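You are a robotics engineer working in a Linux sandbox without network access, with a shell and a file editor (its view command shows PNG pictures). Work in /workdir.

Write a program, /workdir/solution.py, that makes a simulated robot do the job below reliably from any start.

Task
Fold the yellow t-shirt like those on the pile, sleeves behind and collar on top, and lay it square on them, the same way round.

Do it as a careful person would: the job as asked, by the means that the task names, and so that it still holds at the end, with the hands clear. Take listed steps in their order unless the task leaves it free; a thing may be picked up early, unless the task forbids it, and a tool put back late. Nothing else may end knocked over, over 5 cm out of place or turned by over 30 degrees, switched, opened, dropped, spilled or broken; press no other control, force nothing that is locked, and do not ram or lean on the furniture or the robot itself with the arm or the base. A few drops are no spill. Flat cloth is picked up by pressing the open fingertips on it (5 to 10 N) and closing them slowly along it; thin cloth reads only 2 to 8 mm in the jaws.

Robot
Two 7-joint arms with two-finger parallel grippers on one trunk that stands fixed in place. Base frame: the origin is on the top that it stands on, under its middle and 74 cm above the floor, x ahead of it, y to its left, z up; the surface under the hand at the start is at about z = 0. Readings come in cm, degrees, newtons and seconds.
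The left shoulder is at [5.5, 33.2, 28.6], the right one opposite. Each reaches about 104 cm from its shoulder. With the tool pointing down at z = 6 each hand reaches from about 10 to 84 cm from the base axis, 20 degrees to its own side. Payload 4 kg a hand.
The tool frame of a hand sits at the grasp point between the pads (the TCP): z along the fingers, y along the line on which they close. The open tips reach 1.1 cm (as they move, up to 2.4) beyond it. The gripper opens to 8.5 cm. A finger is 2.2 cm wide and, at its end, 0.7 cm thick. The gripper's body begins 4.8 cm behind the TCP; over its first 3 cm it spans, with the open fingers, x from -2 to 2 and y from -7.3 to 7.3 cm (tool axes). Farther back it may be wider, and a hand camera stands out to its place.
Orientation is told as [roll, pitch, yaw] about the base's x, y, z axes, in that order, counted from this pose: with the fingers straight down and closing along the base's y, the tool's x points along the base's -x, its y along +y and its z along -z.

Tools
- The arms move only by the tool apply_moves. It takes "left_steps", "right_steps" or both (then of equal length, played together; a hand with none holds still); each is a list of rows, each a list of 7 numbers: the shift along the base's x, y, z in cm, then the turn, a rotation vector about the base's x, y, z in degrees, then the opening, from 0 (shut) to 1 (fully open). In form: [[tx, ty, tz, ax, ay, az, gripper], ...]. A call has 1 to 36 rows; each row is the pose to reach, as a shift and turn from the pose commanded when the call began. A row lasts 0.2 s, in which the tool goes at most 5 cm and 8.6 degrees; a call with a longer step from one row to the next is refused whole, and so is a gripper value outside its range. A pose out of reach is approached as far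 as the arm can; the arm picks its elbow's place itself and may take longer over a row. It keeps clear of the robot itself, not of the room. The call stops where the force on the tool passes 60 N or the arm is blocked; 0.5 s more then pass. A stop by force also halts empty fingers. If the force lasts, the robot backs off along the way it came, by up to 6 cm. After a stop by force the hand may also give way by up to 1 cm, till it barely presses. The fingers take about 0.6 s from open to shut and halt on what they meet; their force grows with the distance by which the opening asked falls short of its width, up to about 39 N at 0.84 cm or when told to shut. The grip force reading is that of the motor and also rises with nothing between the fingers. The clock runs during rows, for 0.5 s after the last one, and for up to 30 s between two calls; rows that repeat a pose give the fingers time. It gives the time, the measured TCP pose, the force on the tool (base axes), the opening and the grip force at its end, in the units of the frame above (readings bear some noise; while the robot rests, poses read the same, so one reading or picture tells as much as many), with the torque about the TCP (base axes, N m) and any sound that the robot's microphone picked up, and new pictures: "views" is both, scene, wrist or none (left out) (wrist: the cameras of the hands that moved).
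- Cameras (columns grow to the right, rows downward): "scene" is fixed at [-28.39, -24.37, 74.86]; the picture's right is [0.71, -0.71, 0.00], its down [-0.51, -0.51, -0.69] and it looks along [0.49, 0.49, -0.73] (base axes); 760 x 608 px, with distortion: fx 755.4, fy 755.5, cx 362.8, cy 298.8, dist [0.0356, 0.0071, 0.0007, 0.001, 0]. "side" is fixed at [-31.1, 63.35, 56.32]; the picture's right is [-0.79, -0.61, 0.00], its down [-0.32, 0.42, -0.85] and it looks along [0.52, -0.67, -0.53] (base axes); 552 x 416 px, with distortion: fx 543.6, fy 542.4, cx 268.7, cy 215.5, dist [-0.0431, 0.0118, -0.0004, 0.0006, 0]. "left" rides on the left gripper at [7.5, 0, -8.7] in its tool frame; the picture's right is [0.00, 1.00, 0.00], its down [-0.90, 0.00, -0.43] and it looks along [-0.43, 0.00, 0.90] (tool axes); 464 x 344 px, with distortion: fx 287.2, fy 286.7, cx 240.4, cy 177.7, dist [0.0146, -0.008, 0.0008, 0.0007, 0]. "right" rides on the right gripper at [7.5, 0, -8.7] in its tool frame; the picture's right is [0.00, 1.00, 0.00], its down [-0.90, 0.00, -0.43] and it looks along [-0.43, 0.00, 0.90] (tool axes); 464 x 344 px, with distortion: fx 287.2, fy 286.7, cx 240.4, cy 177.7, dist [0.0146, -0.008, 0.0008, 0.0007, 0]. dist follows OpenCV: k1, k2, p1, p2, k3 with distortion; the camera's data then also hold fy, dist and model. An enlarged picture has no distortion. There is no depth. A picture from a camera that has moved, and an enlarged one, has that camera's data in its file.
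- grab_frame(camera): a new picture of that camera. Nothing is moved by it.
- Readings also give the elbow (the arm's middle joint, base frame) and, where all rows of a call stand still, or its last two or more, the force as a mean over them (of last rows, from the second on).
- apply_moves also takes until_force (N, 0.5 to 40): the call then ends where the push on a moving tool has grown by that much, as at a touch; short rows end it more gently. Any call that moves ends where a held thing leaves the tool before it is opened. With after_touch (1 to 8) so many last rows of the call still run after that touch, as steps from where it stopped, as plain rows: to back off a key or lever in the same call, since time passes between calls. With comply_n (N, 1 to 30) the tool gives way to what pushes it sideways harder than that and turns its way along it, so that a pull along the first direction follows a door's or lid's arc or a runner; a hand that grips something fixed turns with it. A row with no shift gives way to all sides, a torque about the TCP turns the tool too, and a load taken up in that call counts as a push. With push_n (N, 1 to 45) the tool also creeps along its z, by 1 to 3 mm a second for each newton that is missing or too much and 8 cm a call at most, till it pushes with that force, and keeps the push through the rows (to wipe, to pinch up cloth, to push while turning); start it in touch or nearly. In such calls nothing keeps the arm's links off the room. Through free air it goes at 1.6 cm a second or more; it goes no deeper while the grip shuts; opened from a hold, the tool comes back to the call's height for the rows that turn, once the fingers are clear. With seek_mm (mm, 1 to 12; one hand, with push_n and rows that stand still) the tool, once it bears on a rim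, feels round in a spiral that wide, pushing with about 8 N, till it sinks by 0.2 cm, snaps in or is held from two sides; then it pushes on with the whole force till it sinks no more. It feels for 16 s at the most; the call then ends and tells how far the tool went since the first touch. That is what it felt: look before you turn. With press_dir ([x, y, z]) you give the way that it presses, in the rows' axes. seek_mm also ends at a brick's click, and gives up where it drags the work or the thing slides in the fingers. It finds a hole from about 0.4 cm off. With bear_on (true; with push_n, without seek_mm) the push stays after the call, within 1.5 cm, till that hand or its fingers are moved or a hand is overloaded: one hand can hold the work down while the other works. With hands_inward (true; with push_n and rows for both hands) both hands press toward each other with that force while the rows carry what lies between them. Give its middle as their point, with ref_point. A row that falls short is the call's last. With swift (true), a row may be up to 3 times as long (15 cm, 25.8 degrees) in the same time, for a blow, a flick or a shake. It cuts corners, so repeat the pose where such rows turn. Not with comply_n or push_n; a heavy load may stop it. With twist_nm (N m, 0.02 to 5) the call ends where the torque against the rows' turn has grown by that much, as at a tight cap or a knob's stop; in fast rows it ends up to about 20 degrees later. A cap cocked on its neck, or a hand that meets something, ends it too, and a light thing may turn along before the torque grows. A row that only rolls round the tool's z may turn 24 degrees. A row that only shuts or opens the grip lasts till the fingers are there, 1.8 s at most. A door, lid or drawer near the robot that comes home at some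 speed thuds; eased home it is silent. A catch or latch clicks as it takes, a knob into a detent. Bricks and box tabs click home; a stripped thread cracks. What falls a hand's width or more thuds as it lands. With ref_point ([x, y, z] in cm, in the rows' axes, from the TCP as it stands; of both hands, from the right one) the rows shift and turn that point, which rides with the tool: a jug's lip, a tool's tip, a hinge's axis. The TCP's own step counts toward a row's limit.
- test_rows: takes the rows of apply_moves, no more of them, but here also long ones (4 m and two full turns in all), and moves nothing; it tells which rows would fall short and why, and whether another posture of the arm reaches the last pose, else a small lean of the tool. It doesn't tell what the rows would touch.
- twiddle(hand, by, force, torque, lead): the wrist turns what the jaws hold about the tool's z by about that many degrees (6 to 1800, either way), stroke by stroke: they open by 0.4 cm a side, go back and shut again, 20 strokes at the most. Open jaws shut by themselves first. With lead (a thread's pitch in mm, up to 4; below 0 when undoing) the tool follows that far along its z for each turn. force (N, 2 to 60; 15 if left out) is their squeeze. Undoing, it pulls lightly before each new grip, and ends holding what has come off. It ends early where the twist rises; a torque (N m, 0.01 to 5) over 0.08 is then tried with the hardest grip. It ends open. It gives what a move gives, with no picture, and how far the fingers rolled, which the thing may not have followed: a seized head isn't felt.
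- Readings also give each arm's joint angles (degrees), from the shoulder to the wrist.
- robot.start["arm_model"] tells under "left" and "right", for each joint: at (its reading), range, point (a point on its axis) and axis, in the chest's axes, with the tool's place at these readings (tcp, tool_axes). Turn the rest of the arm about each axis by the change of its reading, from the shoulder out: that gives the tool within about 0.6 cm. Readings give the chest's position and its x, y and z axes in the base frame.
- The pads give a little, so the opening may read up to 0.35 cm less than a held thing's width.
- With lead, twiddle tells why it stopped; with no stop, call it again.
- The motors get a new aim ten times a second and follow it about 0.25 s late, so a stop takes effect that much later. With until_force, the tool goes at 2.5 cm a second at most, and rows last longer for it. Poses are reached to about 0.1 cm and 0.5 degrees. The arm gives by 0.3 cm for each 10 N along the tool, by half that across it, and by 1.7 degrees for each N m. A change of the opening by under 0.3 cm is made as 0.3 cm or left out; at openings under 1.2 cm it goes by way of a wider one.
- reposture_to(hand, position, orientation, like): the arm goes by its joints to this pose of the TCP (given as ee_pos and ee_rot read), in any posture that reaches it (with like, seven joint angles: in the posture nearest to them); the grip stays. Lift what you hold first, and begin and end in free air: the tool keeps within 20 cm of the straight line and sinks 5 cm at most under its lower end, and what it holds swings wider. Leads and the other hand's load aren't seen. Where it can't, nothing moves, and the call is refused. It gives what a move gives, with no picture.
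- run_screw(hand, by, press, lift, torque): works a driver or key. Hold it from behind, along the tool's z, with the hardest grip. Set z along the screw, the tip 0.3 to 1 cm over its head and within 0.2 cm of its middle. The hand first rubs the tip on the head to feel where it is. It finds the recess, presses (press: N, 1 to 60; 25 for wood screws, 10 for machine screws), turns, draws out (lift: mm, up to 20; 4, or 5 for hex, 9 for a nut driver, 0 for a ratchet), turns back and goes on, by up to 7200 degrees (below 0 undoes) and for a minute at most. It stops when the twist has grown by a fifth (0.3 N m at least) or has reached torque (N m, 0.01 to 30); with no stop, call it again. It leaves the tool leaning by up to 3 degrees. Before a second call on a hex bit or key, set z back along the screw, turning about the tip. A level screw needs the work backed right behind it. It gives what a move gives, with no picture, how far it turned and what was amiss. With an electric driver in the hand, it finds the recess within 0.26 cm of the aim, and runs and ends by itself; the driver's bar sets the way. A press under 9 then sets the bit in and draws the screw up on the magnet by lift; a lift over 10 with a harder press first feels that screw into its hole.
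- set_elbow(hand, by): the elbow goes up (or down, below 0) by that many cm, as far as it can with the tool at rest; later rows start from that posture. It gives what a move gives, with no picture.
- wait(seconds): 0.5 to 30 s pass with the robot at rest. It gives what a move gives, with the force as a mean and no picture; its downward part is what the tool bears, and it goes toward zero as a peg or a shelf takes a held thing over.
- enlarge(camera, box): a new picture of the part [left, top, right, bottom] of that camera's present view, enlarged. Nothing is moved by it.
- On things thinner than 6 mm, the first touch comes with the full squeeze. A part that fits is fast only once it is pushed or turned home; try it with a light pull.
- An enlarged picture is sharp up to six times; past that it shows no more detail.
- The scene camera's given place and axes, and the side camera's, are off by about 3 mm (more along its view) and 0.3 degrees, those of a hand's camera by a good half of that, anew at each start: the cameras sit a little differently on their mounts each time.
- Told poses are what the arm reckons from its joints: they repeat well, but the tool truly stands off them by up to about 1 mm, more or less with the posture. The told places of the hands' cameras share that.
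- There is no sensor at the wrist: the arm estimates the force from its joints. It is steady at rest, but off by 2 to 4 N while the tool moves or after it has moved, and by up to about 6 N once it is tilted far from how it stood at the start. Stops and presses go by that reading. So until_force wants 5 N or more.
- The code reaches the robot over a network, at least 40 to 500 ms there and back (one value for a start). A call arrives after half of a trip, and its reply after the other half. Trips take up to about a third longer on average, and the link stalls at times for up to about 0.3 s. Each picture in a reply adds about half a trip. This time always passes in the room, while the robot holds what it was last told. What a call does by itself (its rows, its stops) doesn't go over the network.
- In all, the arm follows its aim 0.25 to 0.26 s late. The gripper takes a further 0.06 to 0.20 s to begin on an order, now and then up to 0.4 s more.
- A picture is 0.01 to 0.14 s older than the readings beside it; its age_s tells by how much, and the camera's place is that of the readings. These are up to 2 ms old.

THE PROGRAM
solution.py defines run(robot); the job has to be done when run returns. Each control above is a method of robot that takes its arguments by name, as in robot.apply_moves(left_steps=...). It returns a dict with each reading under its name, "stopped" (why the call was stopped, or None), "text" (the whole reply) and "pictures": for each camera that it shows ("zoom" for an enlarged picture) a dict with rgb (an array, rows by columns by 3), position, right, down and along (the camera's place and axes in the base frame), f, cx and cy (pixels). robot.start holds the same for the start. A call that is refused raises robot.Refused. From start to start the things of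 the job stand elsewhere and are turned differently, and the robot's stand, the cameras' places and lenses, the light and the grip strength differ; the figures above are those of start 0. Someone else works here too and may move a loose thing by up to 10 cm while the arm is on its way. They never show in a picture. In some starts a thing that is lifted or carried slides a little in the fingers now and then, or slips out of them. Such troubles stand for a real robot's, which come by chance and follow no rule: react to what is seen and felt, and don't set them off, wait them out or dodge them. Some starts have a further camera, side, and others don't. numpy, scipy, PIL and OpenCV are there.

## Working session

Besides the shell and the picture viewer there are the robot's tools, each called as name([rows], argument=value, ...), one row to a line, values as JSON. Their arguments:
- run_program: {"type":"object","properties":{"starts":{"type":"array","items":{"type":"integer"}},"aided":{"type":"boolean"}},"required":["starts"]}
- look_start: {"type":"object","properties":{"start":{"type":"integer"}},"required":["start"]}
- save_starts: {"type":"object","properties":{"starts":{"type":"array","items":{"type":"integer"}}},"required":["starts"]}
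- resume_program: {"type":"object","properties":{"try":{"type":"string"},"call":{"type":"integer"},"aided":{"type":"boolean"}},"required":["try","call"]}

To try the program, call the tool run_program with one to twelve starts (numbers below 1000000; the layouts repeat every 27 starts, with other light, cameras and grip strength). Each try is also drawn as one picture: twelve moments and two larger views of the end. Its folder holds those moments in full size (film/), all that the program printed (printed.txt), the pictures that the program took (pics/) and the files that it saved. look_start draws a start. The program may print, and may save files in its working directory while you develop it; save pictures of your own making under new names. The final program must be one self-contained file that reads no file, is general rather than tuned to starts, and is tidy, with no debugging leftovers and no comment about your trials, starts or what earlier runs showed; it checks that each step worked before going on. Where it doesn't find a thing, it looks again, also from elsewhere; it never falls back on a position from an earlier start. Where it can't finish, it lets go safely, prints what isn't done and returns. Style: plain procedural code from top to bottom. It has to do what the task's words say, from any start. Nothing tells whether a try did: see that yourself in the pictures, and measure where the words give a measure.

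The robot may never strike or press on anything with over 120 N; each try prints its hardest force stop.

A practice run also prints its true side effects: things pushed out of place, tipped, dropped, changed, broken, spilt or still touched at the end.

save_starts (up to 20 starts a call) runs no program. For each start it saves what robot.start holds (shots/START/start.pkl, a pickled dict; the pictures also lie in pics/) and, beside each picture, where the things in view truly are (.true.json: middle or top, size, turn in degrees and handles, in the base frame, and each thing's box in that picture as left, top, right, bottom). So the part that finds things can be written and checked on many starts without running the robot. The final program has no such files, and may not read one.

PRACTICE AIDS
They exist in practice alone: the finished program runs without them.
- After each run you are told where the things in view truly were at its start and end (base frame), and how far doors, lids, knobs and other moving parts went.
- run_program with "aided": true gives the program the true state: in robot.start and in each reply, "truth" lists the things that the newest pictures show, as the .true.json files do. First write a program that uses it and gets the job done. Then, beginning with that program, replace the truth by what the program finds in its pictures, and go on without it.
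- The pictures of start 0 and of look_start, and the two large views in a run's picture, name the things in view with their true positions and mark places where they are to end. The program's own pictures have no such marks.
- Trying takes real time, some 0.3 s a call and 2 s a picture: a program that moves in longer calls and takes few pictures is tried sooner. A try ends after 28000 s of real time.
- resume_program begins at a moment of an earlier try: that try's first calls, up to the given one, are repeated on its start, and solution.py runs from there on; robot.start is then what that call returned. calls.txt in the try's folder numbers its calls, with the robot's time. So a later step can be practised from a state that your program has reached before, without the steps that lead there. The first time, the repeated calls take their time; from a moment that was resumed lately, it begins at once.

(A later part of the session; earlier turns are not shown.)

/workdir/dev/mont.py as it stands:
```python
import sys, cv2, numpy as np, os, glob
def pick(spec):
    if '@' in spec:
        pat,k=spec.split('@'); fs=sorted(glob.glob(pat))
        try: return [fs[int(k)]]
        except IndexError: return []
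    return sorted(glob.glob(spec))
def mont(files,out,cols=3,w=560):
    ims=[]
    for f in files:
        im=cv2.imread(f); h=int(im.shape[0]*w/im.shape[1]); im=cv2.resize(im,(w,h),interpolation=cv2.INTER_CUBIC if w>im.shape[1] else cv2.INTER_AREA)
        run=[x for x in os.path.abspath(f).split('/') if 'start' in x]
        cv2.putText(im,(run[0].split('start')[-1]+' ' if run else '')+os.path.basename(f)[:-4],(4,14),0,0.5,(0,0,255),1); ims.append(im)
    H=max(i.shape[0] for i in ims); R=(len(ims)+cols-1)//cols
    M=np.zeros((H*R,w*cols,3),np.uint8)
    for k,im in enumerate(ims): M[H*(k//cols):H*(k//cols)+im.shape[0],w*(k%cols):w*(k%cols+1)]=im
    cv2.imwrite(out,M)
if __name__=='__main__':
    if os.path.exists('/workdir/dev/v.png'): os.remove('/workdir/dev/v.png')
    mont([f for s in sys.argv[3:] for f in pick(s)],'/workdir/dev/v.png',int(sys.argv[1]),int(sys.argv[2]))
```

View /workdir/dev/v.png

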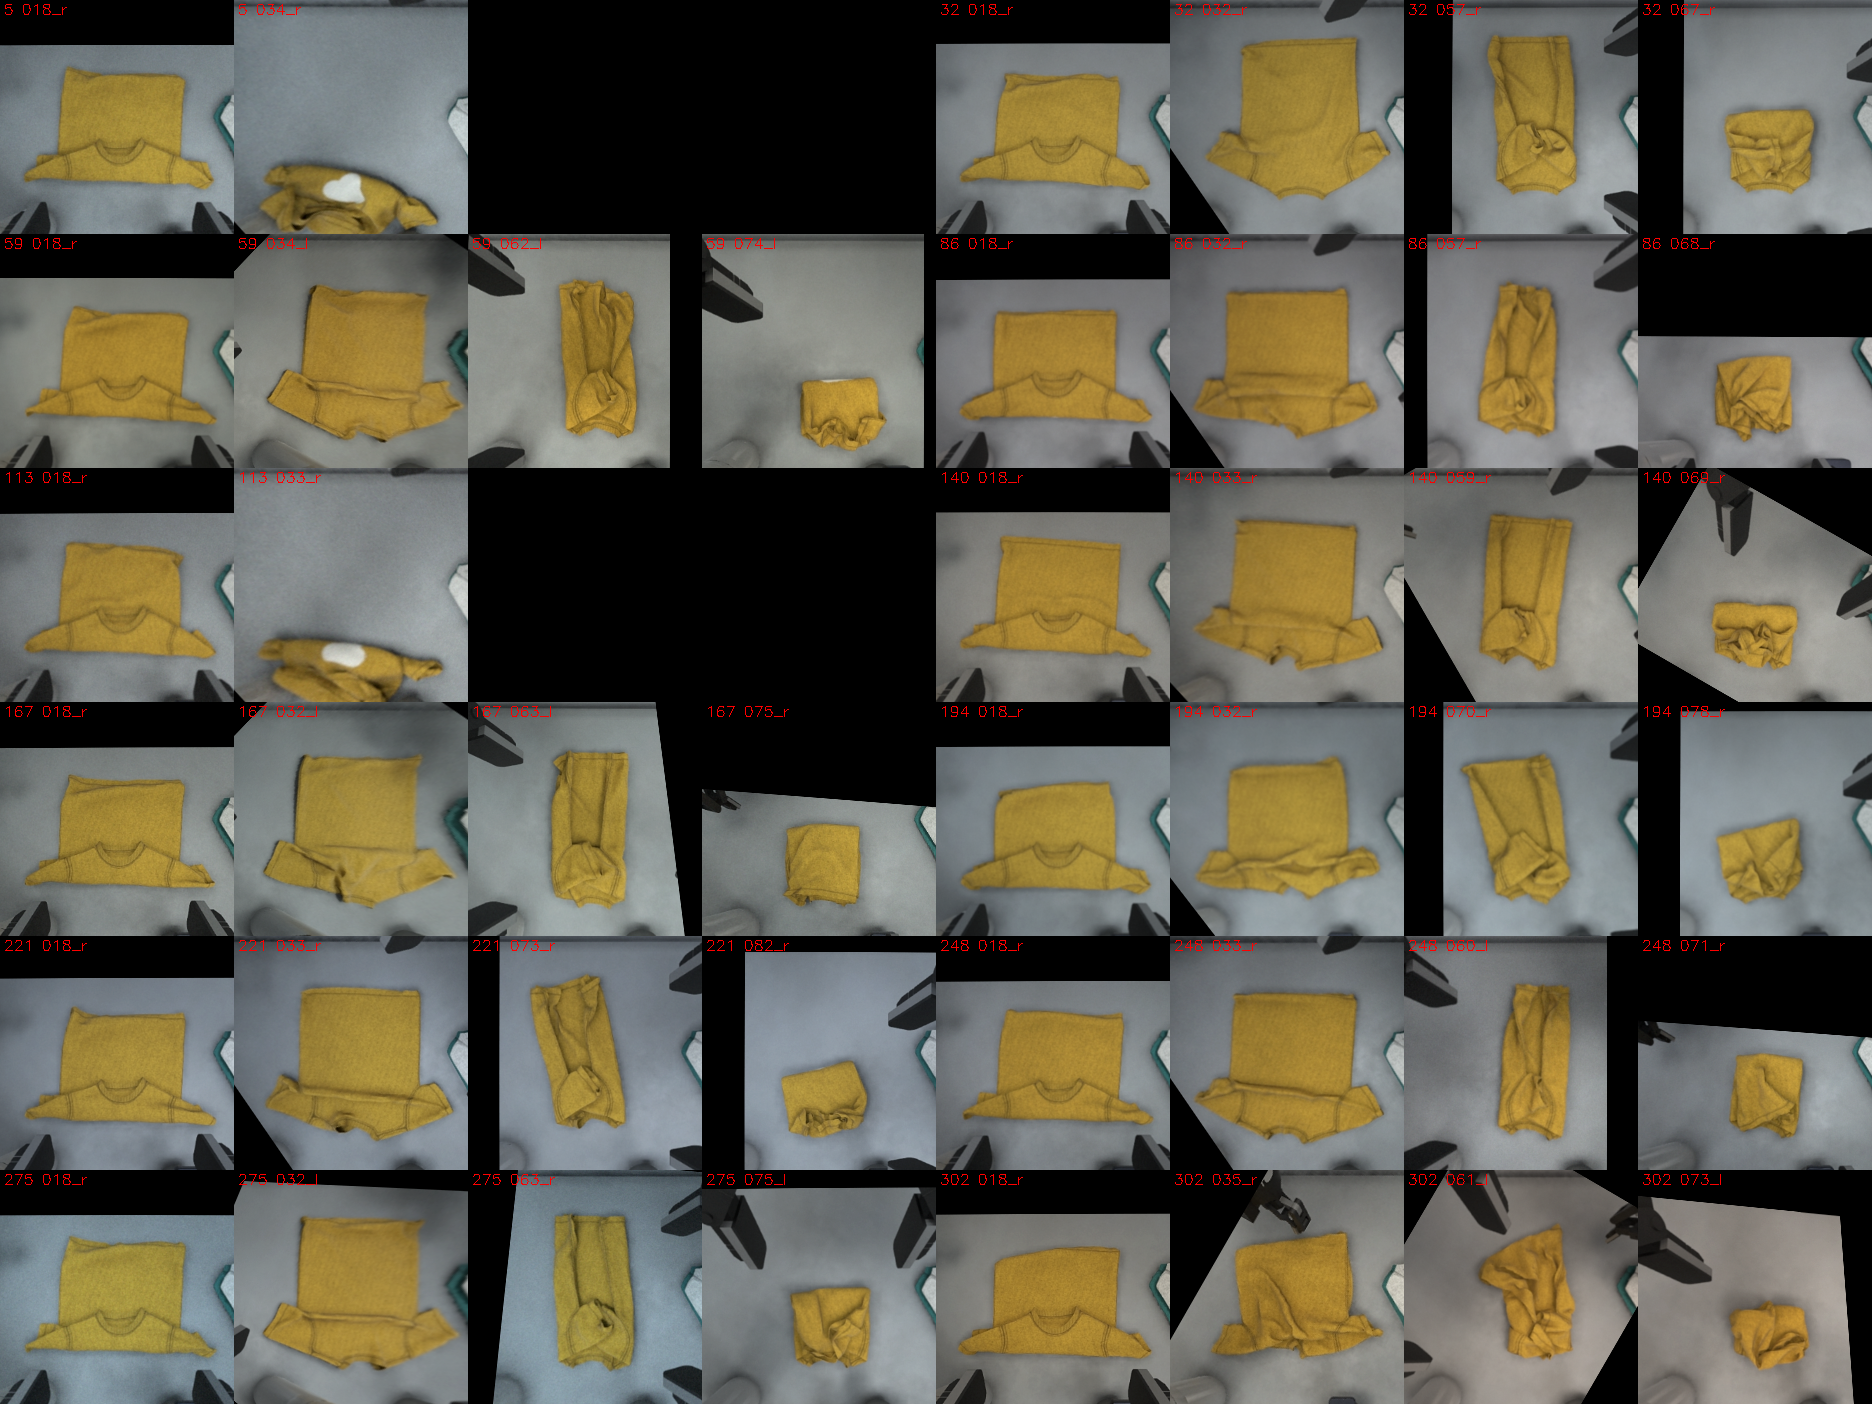

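```bash
cd /workdir; for s in 5 113 32; do echo == $s; sed -n '/=== hem/,/look/p' runs/011_start$s/log.txt | grep -v hop | cut -c1-210 | head -22; done; python dev/mont.py 6 310 $(for s in 32 59 86 140 167 194 221 248 275 302; do ls runs/011_start$s/pics/*.png | tail -1; done)
```

```text
== 5
[337s t=39.6] === hem 6.2 {'left': ([42.3, 23.3, 0.1], [0.0, 0.0, -1.0], 0), 'right': ([39.8, 1.5, 0.1], [0.0, 0.0, -1.0], 0)} 
[359s t=51.3] move True 
     left [42.3, 23.27, 2.62] [-0.1, 0.1, -96.7] F [0.2, -1.2, 6.4] open 3.08 [29, 37, 19, 120, -27, 26, -72]
     right [39.89, 1.58, 2.57] [0.1, 0.0, 83.6] F [-1.2, 1.5, 4.0] open 2.95 [46, 44, 1, 98, -2, 37, -140]
     own [[43.3, 25.7, 0.4], [40.1, -0.4, 0.2], [17.1, -8.4, 0.9], [18.3, 35.3, 0.7]] neck [25.8, 13.0, 0.6] open 0.7 top 3.0
[481s t=56.9] move True 
     left [42.26, 23.3, 2.69] [0.1, 0.0, -96.4] F [-0.8, 0.2, 7.9] open 0.28 [29, 37, 20, 121, -27, 26, -72]
     right [39.96, 1.59, 2.75] [-0.4, 0.0, 83.6] F [-1.5, 0.6, 6.1] open 0.41 [47, 44, 2, 99, -2, 37, -141]
     own [[43.7, 26.1, 1.1], [40.2, -0.7, 0.1], [17.5, -8.4, 0.8], [18.7, 34.9, 0.8]] neck [26.8, 12.8, 0.6] open 0.67 top 2.9
[527s t=60.7] move False 
     left [9.86, 26.32, 22.52] [-43.3, 16.6, -103.4] F [-1.7, 0.1, -0.6] open 0.28 [56, 14, 22, 130, -7, 83, -112]
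     right [5.9, 4.94, 22.5] [19.0, -8.1, 82.0] F [1.9, 1.0, 1.6] open 0.41 [65, 12, -10, 114, -23, 51, -157]
     SHORT ["left hand out of reach, approached as far as the arm can: row 15 (row 15: the arm would meet the robot's body; short by 0.7 cm and 2.0 degrees)"]
     own [[10.9, 28.5, 20.9], [5.5, 2.8, 18.4], [13.3, -8.7, 0.3], [17.3, 33.1, 1.6]] neck [12.3, 12.1, 1.2] open 0.38 top 22.0
[552s t=63.2] move True 
     left [10.93, 26.15, 29.49] [-43.2, 16.6, -103.2] F [0.6, -1.8, -0.7] open 8.53 [56, 7, 22, 121, -5, 98, -115]
     right [6.96, 4.84, 29.52] [18.9, -8.0, 82.2] F [0.2, 1.0, 0.2] open 8.53 [64, 7, -9, 105, -21, 65, -161]
     own [[16.6, 25.8, 2.3], [6.7, 10.0, 2.8], [8.0, -6.4, 0.8], [17.4, 33.2, 1.5]] neck [12.5, 12.8, 0.5] open 0.42 top 5.4
[661s t=79.7] look right 4.8 
== 113
[323s t=40.0] === hem 5.6 {'left': ([41.1, 23.1, 0.1], [0.0, 0.0, -1.0], 0), 'right': ([38.3, 0.5, 0.1], [0.0, 0.0, -1.0], 0)} 
[346s t=51.3] move True 
     left [41.11, 23.08, 2.55] [-0.1, -0.1, -97.2] F [-0.2, -0.4, 6.5] open 3.04 [16, 36, 1, 122, -2, 22, -97]
     right [38.31, 0.47, 2.69] [0.1, 0.2, 82.9] F [0.2, -1.1, 7.0] open 2.99 [47, 43, 2, 102, -2, 35, -141]
     own [[42.2, 24.8, 0.3], [38.5, -1.3, 1.1], [15.9, -8.2, 1.1], [17.9, 35.3, 0.7]] neck [26.1, 12.9, 0.8] open 0.68 top 2.4
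[429s t=56.9] move True 
     left [41.07, 23.08, 2.66] [-0.1, 0.0, -96.8] F [-2.0, 0.7, 6.3] open 0.29 [16, 36, 1, 122, -2, 22, -97]
     right [38.34, 0.51, 2.75] [0.0, -0.2, 83.0] F [-0.1, -1.5, 7.3] open 0.29 [47, 43, 2, 102, -3, 35, -140]
     own [[42.6, 25.0, 0.3], [38.1, -0.6, 1.3], [16.4, -8.1, 1.1], [18.4, 35.2, 0.7]] neck [26.6, 12.9, 0.8] open 0.66 top 2.4
[469s t=60.5] move False 
     left [10.05, 26.31, 20.74] [-40.3, 15.3, -102.8] F [-1.0, -0.4, 2.3] open 0.29 [32, 14, -7, 131, -4, 77, -119]
     right [5.95, 4.08, 20.72] [19.1, -7.7, 81.5] F [1.9, -2.2, -0.3] open 0.24 [64, 13, -11, 117, -24, 48, -156]
     SHORT ["left hand out of reach, approached as far as the arm can: row 15 (row 15: the arm would meet the robot's body; short by 0.7 cm and 2.0 degrees)"]
     own [[10.6, 29.1, 18.7], [5.3, 3.3, 19.3], [14.3, -6.6, 1.2], [16.9, 35.1, 1.8]] neck [11.1, 15.1, 1.8] open 0.35 top 20.4
[496s t=63.2] move True 
     left [11.15, 26.13, 27.76] [-40.0, 15.5, -102.2] F [1.7, -2.9, -2.0] open 8.51 [42, 6, 6, 123, -4, 93, -118]
     right [6.97, 3.93, 27.82] [19.0, -8.0, 81.4] F [0.7, -2.2, 0.1] open 8.47 [63, 7, -10, 109, -22, 61, -160]
     own [[12.9, 29.0, 2.1], [6.9, 6.1, 4.3], [12.3, -6.9, 1.0], [15.9, 35.0, 1.9]] neck [9.7, 15.2, 0.2] open 0.4 top 4.4
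[630s t=79.8] look right 4.9 
== 32
[356s t=40.1] === hem 2.0 {'left': ([40.9, 22.8, 0.1], [0.0, 0.0, -1.0], 0), 'right': ([40.3, 1.2, 0.1], [0.0, 0.0, -1.0], 0)} 
[379s t=51.3] move True 
     left [40.87, 22.8, 2.62] [-0.3, 0.0, -91.0] F [-0.8, -1.2, 7.2] open 2.95 [17, 36, 2, 122, -3, 22, -102]
     right [40.43, 1.13, 2.59] [0.2, 0.0, 88.5] F [-1.8, 1.1, 5.3] open 3.04 [46, 44, 2, 98, -3, 37, -134]
     own [[41.5, 24.8, 0.1], [41.0, -0.6, 0.4], [16.1, -8.0, 0.5], [18.3, 35.4, 0.9]] neck [26.3, 13.0, 0.6] open 0.69 top 2.8
[466s t=56.9] move True 
     left [40.84, 22.82, 2.68] [-0.2, 0.0, -91.1] F [-1.1, -1.3, 6.6] open 0.32 [17, 36, 2, 122, -3, 22, -102]
     right [40.33, 1.25, 2.64] [0.0, 0.0, 88.6] F [-3.7, 1.2, 6.5] open 0.28 [46, 44, 2, 98, -3, 37, -134]
     own [[42.3, 24.9, 0.4], [40.5, -0.5, 0.3], [16.9, -8.0, 0.5], [18.7, 35.1, 0.9]] neck [27.0, 12.8, 0.6] open 0.67 top 2.8
[497s t=59.4] move True 
     left [12.02, 23.07, 25.76] [-21.2, 11.1, -93.1] F [0.7, -0.7, -1.0] open 0.28 [27, -4, -15, 126, -6, 82, -128]
     right [10.92, 1.47, 25.73] [6.1, -9.9, 87.9] F [-0.4, -0.9, 0.6] open 0.28 [66, 3, -9, 114, -10, 54, -161]
     own [[12.5, 26.5, 23.9], [12.2, 1.0, 23.4], [17.1, -7.6, 2.1], [16.4, 34.3, 1.0]] neck [14.3, 11.6, 0.2] open 0.31 top 25.0
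[532s t=63.0] move True 
     left [45.49, 22.71, 3.2] [-3.0, 1.3, -91.0] F [0.7, -1.8, 0.9] open 0.28 [14, 39, 0, 110, 2, 34, -105]
     right [44.89, 1.05, 3.16] [-0.1, 0.1, 88.5] F [-1.2, -0.8, -0.3] open 0.28 [47, 47, 10, 92, -10, 42, -124]
     own [[45.7, 24.0, 0.2], [46.0, 0.2, 1.0], [20.2, -7.7, 1.1], [19.3, 34.2, 1.1]] neck [13.5, 11.5, 0.2] open 0.86 top 2.7
[556s t=65.3] move True 
     left [46.43, 22.61, 12.56] [-2.7, 1.3, -91.3] F [0.9, -1.3, -0.9] open 8.53 [15, 29, 0, 104, 1, 49, -104]
     right [45.93, 1.0, 12.54] [-0.4, -0.1, 88.5] F [-0.1, -1.2, 0.1] open 8.53 [47, 39, 12, 86, -9, 56, -125]
     own [[48.3, 23.5, 0.2], [51.3, -1.7, 0.2], [24.5, -9.5, 1.0], [22.2, 32.9, 1.1]] neck [13.6, 10.8, 0.2] open 0.93 top 2.4
[572s t=79.7] look right 7.5 
```

View /workdir/dev/v.png

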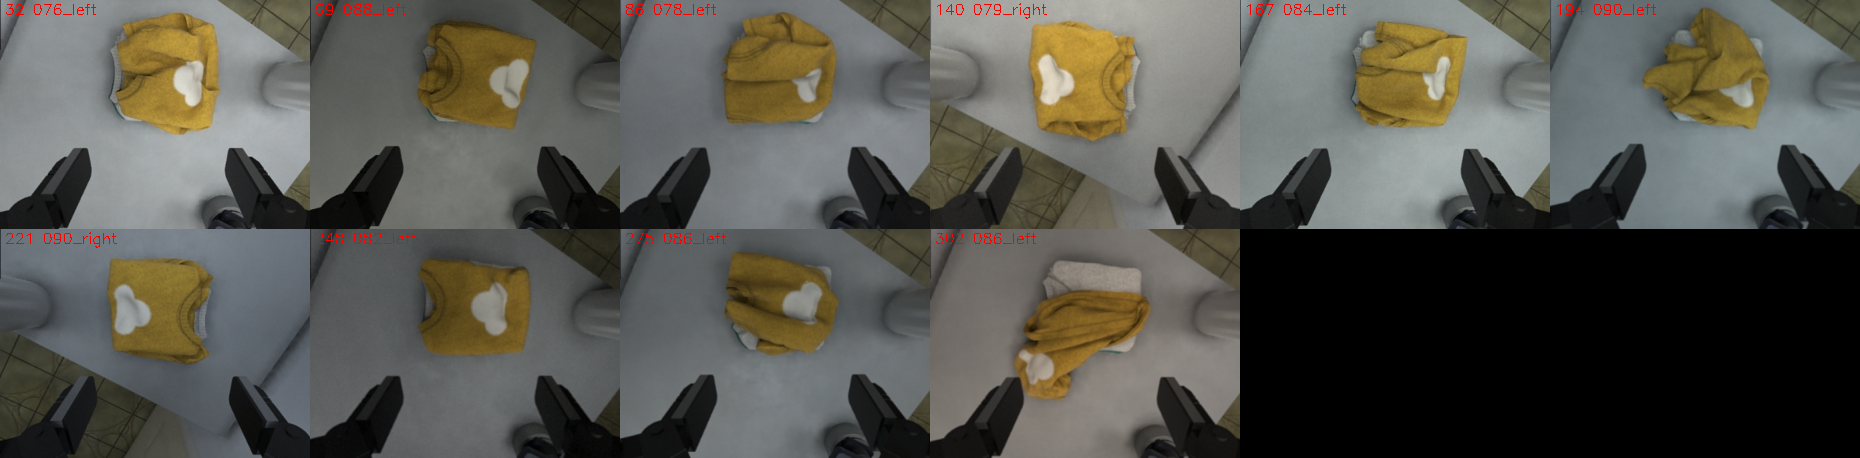

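```bash
cd /workdir; ls runs/011_start167/film runs/011_start167/pics | head -60 | tr '\n' ' '; for s in 167 248 32 86 275 59; do echo == $s; sed -n '/=== transfer/,/look/p' runs/011_start$s/log.txt | grep -v hop | grep -v own | grep -v move | cut -c1-130 | head -5; done; which gcc g++ cc clang tcc; python - <<'E'
import cv2,glob,numpy as np
rows=[]
for s in (167,248):
    fs=sorted(glob.glob(f'/workdir/runs/011_start{s}/film/*'))[-4:]
    rows.append(np.hstack([cv2.resize(cv2.imread(f),(475,380)) for f in fs]))
cv2.imwrite('/workdir/dev/v.png',np.vstack(rows))
E
```

```text
runs/011_start167/film: 00_0s.png 01_15s.png 02_28s.png 03_51s.png 04_65s.png 05_85s.png 06_98s.png 07_110s.png 08_126s.png 09_156s.png 10_178s.png 11_199s.png  runs/011_start167/pics: 000_left.json 000_left.png 000_right.json 000_right.png 000_scene.json 000_scene.png 000_side.json 000_side.png 018_right.json 018_right.png 032_left.json 032_left.png 063_left.json 063_left.png 075_right.json 075_right.png 080_left.json 080_left.png 081_left.json 081_left.png 081_scene.json 081_scene.png 084_left.json 084_left.png == 167
[978s t=170.7] === transfer 1.0 {'left': ([29.3, 12.7, 0.4], [0.01, 0.17, -0.98], 0)} 
     left [29.23, 12.33, 2.87] [0.3, -10.3, 88.3] F [1.4, -0.2, 4.3] open 4.28 [51, 35, 4, 125, 10, 28, 35]
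     left [29.14, 12.33, 2.94] [0.3, -10.0, 88.2] F [-2.3, -0.2, 5.0] open 0.48 [51, 35, 4, 125, 10, 28, 35]
     left [22.21, -24.26, 7.71] [5.3, -2.1, 116.7] F [1.0, -1.0, 0.5] open 0.44 [72, 52, 1, 69, -7, 61, -4]
     left [22.21, -24.15, 14.45] [5.4, -1.9, 116.6] F [0.0, -1.8, -1.3] open 8.48 [72, 47, 1, 65, -6, 69, -5]
== 248
[1047s t=177.7] === transfer 0.6 {'left': ([30.1, 10.6, 0.4], [0.0, 0.0, -1.0], 0)} 
     left [30.2, 10.51, 2.75] [0.1, 0.0, 85.2] F [0.3, -0.4, 7.9] open 4.32 [41, 34, -2, 128, 3, 18, 49]
     left [30.13, 10.49, 2.89] [0.4, 0.2, 85.1] F [-1.3, -0.8, 7.0] open 0.48 [41, 34, -2, 128, 3, 18, 49]
     left [22.06, -24.23, 7.64] [-0.1, -0.2, 116.8] F [0.9, -0.3, 1.6] open 0.44 [74, 51, -1, 70, 1, 59, -12]
     left [22.08, -24.22, 14.41] [0.0, 0.0, 116.8] F [-0.6, -1.3, -0.7] open 8.51 [74, 46, -1, 66, 1, 67, -12]
== 32
[999s t=168.0] === transfer 0.5 {'left': ([32.1, 10.8, 0.4], [0.0, 0.0, -1.0], 0)} 
     left [32.03, 10.74, 2.75] [-0.1, 0.0, 93.8] F [-1.3, -0.7, 6.3] open 4.28 [38, 34, -2, 126, 4, 19, 42]
     left [32.0, 10.67, 2.9] [-0.2, 0.4, 94.2] F [-1.3, -0.5, 7.6] open 0.48 [38, 34, -3, 126, 4, 19, 42]
     left [22.12, -24.43, 7.7] [-0.3, 0.1, 116.8] F [1.0, 0.9, 2.5] open 0.48 [73, 51, -3, 70, 3, 59, -13]
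     left [22.12, -24.45, 14.33] [-0.2, 0.4, 116.8] F [0.1, -0.6, 0.2] open 8.48 [73, 47, -3, 66, 2, 67, -13]
== 86
[960s t=153.8] === transfer 1.1 {'left': ([29.3, 13.9, 0.4], [0.01, 0.17, -0.98], 0)} 
     left [29.23, 13.62, 2.71] [0.1, -9.7, 86.5] F [-0.1, -0.6, 3.3] open 4.23 [52, 35, 6, 128, 8, 25, 40]
     left [29.3, 13.58, 2.9] [-0.1, -10.0, 86.7] F [0.0, -0.2, 4.4] open 0.32 [52, 35, 7, 127, 8, 25, 40]
     left [22.23, -24.36, 7.68] [4.8, -2.0, 117.1] F [0.5, 0.7, 0.5] open 0.32 [73, 52, 4, 69, -9, 61, -4]
     left [22.23, -24.24, 14.42] [5.0, -1.8, 117.2] F [-0.1, 0.3, -0.4] open 8.53 [74, 47, 5, 65, -10, 69, -4]
== 275
[1006s t=179.8] === transfer 0.5 {'left': ([30.3, 11.5, 0.4], [0.0, 0.0, -1.0], 0)} 
     left [30.29, 11.49, 2.8] [0.1, 0.2, 94.2] F [0.0, 1.8, 8.6] open 4.29 [40, 33, -2, 129, 3, 17, 42]
     left [30.38, 11.47, 2.89] [0.1, 0.4, 94.1] F [-0.9, -0.7, 9.2] open 0.3 [39, 33, -2, 129, 3, 17, 42]
     left [22.07, -24.33, 7.61] [0.1, 0.2, 117.1] F [1.7, 0.2, 4.1] open 0.3 [74, 51, -1, 71, 1, 58, -12]
     left [22.07, -24.27, 14.32] [0.1, 0.1, 117.0] F [1.0, -0.5, -0.4] open 8.51 [74, 46, -1, 67, 1, 67, -12]
== 59
[1074s t=169.7] === transfer 0.9 {'left': ([23.6, 9.5, 0.4], [-0.02, 0.17, -0.98], 0)} 
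     left [23.65, 9.06, 2.93] [0.3, -10.1, 95.0] F [-1.5, -1.3, 8.7] open 4.35 [58, 35, 1, 126, 8, 29, 20]
     left [23.72, 8.98, 3.11] [0.3, -9.9, 95.0] F [-0.9, -3.1, 11.0] open 0.43 [59, 35, 2, 126, 6, 29, 22]
     left [21.9, -24.29, 7.6] [-4.6, 2.9, 116.8] F [0.6, 0.5, -0.3] open 0.43 [80, 50, 6, 74, 1, 55, -14]
     left [21.84, -24.35, 14.41] [-4.5, 3.1, 116.8] F [0.1, 0.3, -1.0] open 8.48 [80, 45, 6, 70, 1, 64, -13]which: no gcc in (/usr/local/sbin:/usr/local/bin:/usr/sbin:/usr/bin:/sbin:/bin)
which: no g++ in (/usr/local/sbin:/usr/local/bin:/usr/sbin:/usr/bin:/sbin:/bin)
which: no cc in (/usr/local/sbin:/usr/local/bin:/usr/sbin:/usr/bin:/sbin:/bin)
which: no clang in (/usr/local/sbin:/usr/local/bin:/usr/sbin:/usr/bin:/sbin:/bin)
which: no tcc in (/usr/local/sbin:/usr/local/bin:/usr/sbin:/usr/bin:/sbin:/bin)
```

View /workdir/dev/v.png

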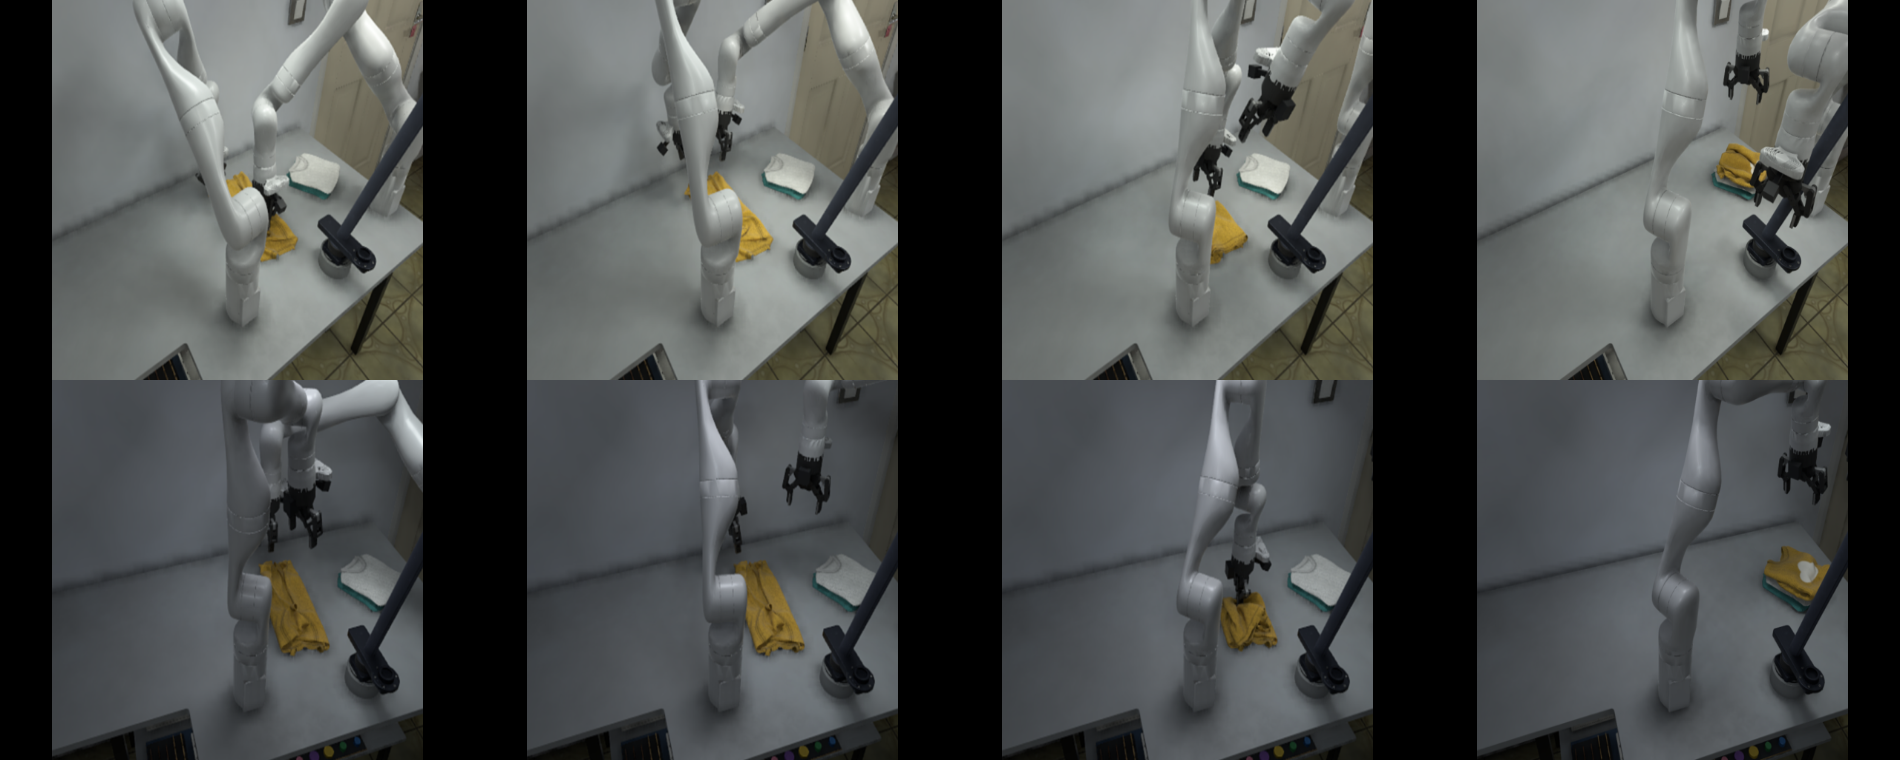

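```bash
cd /workdir; python dev/looks.py 8,54,-3,27 0.1 2:3 6 011 32 59 140 167 248 275; cp dev/v.png /tmp/a.png; python dev/looks.py 8,38,-3,27 0.1 3:4 6 011 32 59 140 167 248 275; python - <<'E'
import cv2,numpy as np
cv2.imwrite('/workdir/dev/v.png',np.vstack([cv2.imread('/tmp/a.png'),cv2.imread('/workdir/dev/v.png')]))
E
```

```text
/workdir/dev/looks.py:13: RuntimeWarning: divide by zero encountered in scalar divide
  o=ortho(p,x0,x1,y0,y1,res,0.5); o=np.clip(o*(170/np.percentile(o.max(2),95)),0,255).astype(np.uint8); cv2.putText(o,d.split('start')[-1]+' '+f.split('/')[-1][:5],(3,14),0,0.5,(255,0,0),1); r.append(o)
/workdir/dev/looks.py:13: RuntimeWarning: invalid value encountered in multiply
  o=ortho(p,x0,x1,y0,y1,res,0.5); o=np.clip(o*(170/np.percentile(o.max(2),95)),0,255).astype(np.uint8); cv2.putText(o,d.split('start')[-1]+' '+f.split('/')[-1][:5],(3,14),0,0.5,(255,0,0),1); r.append(o)
/workdir/dev/looks.py:13: RuntimeWarning: invalid value encountered in cast
  o=ortho(p,x0,x1,y0,y1,res,0.5); o=np.clip(o*(170/np.percentile(o.max(2),95)),0,255).astype(np.uint8); cv2.putText(o,d.split('start')[-1]+' '+f.split('/')[-1][:5],(3,14),0,0.5,(255,0,0),1); r.append(o)
```

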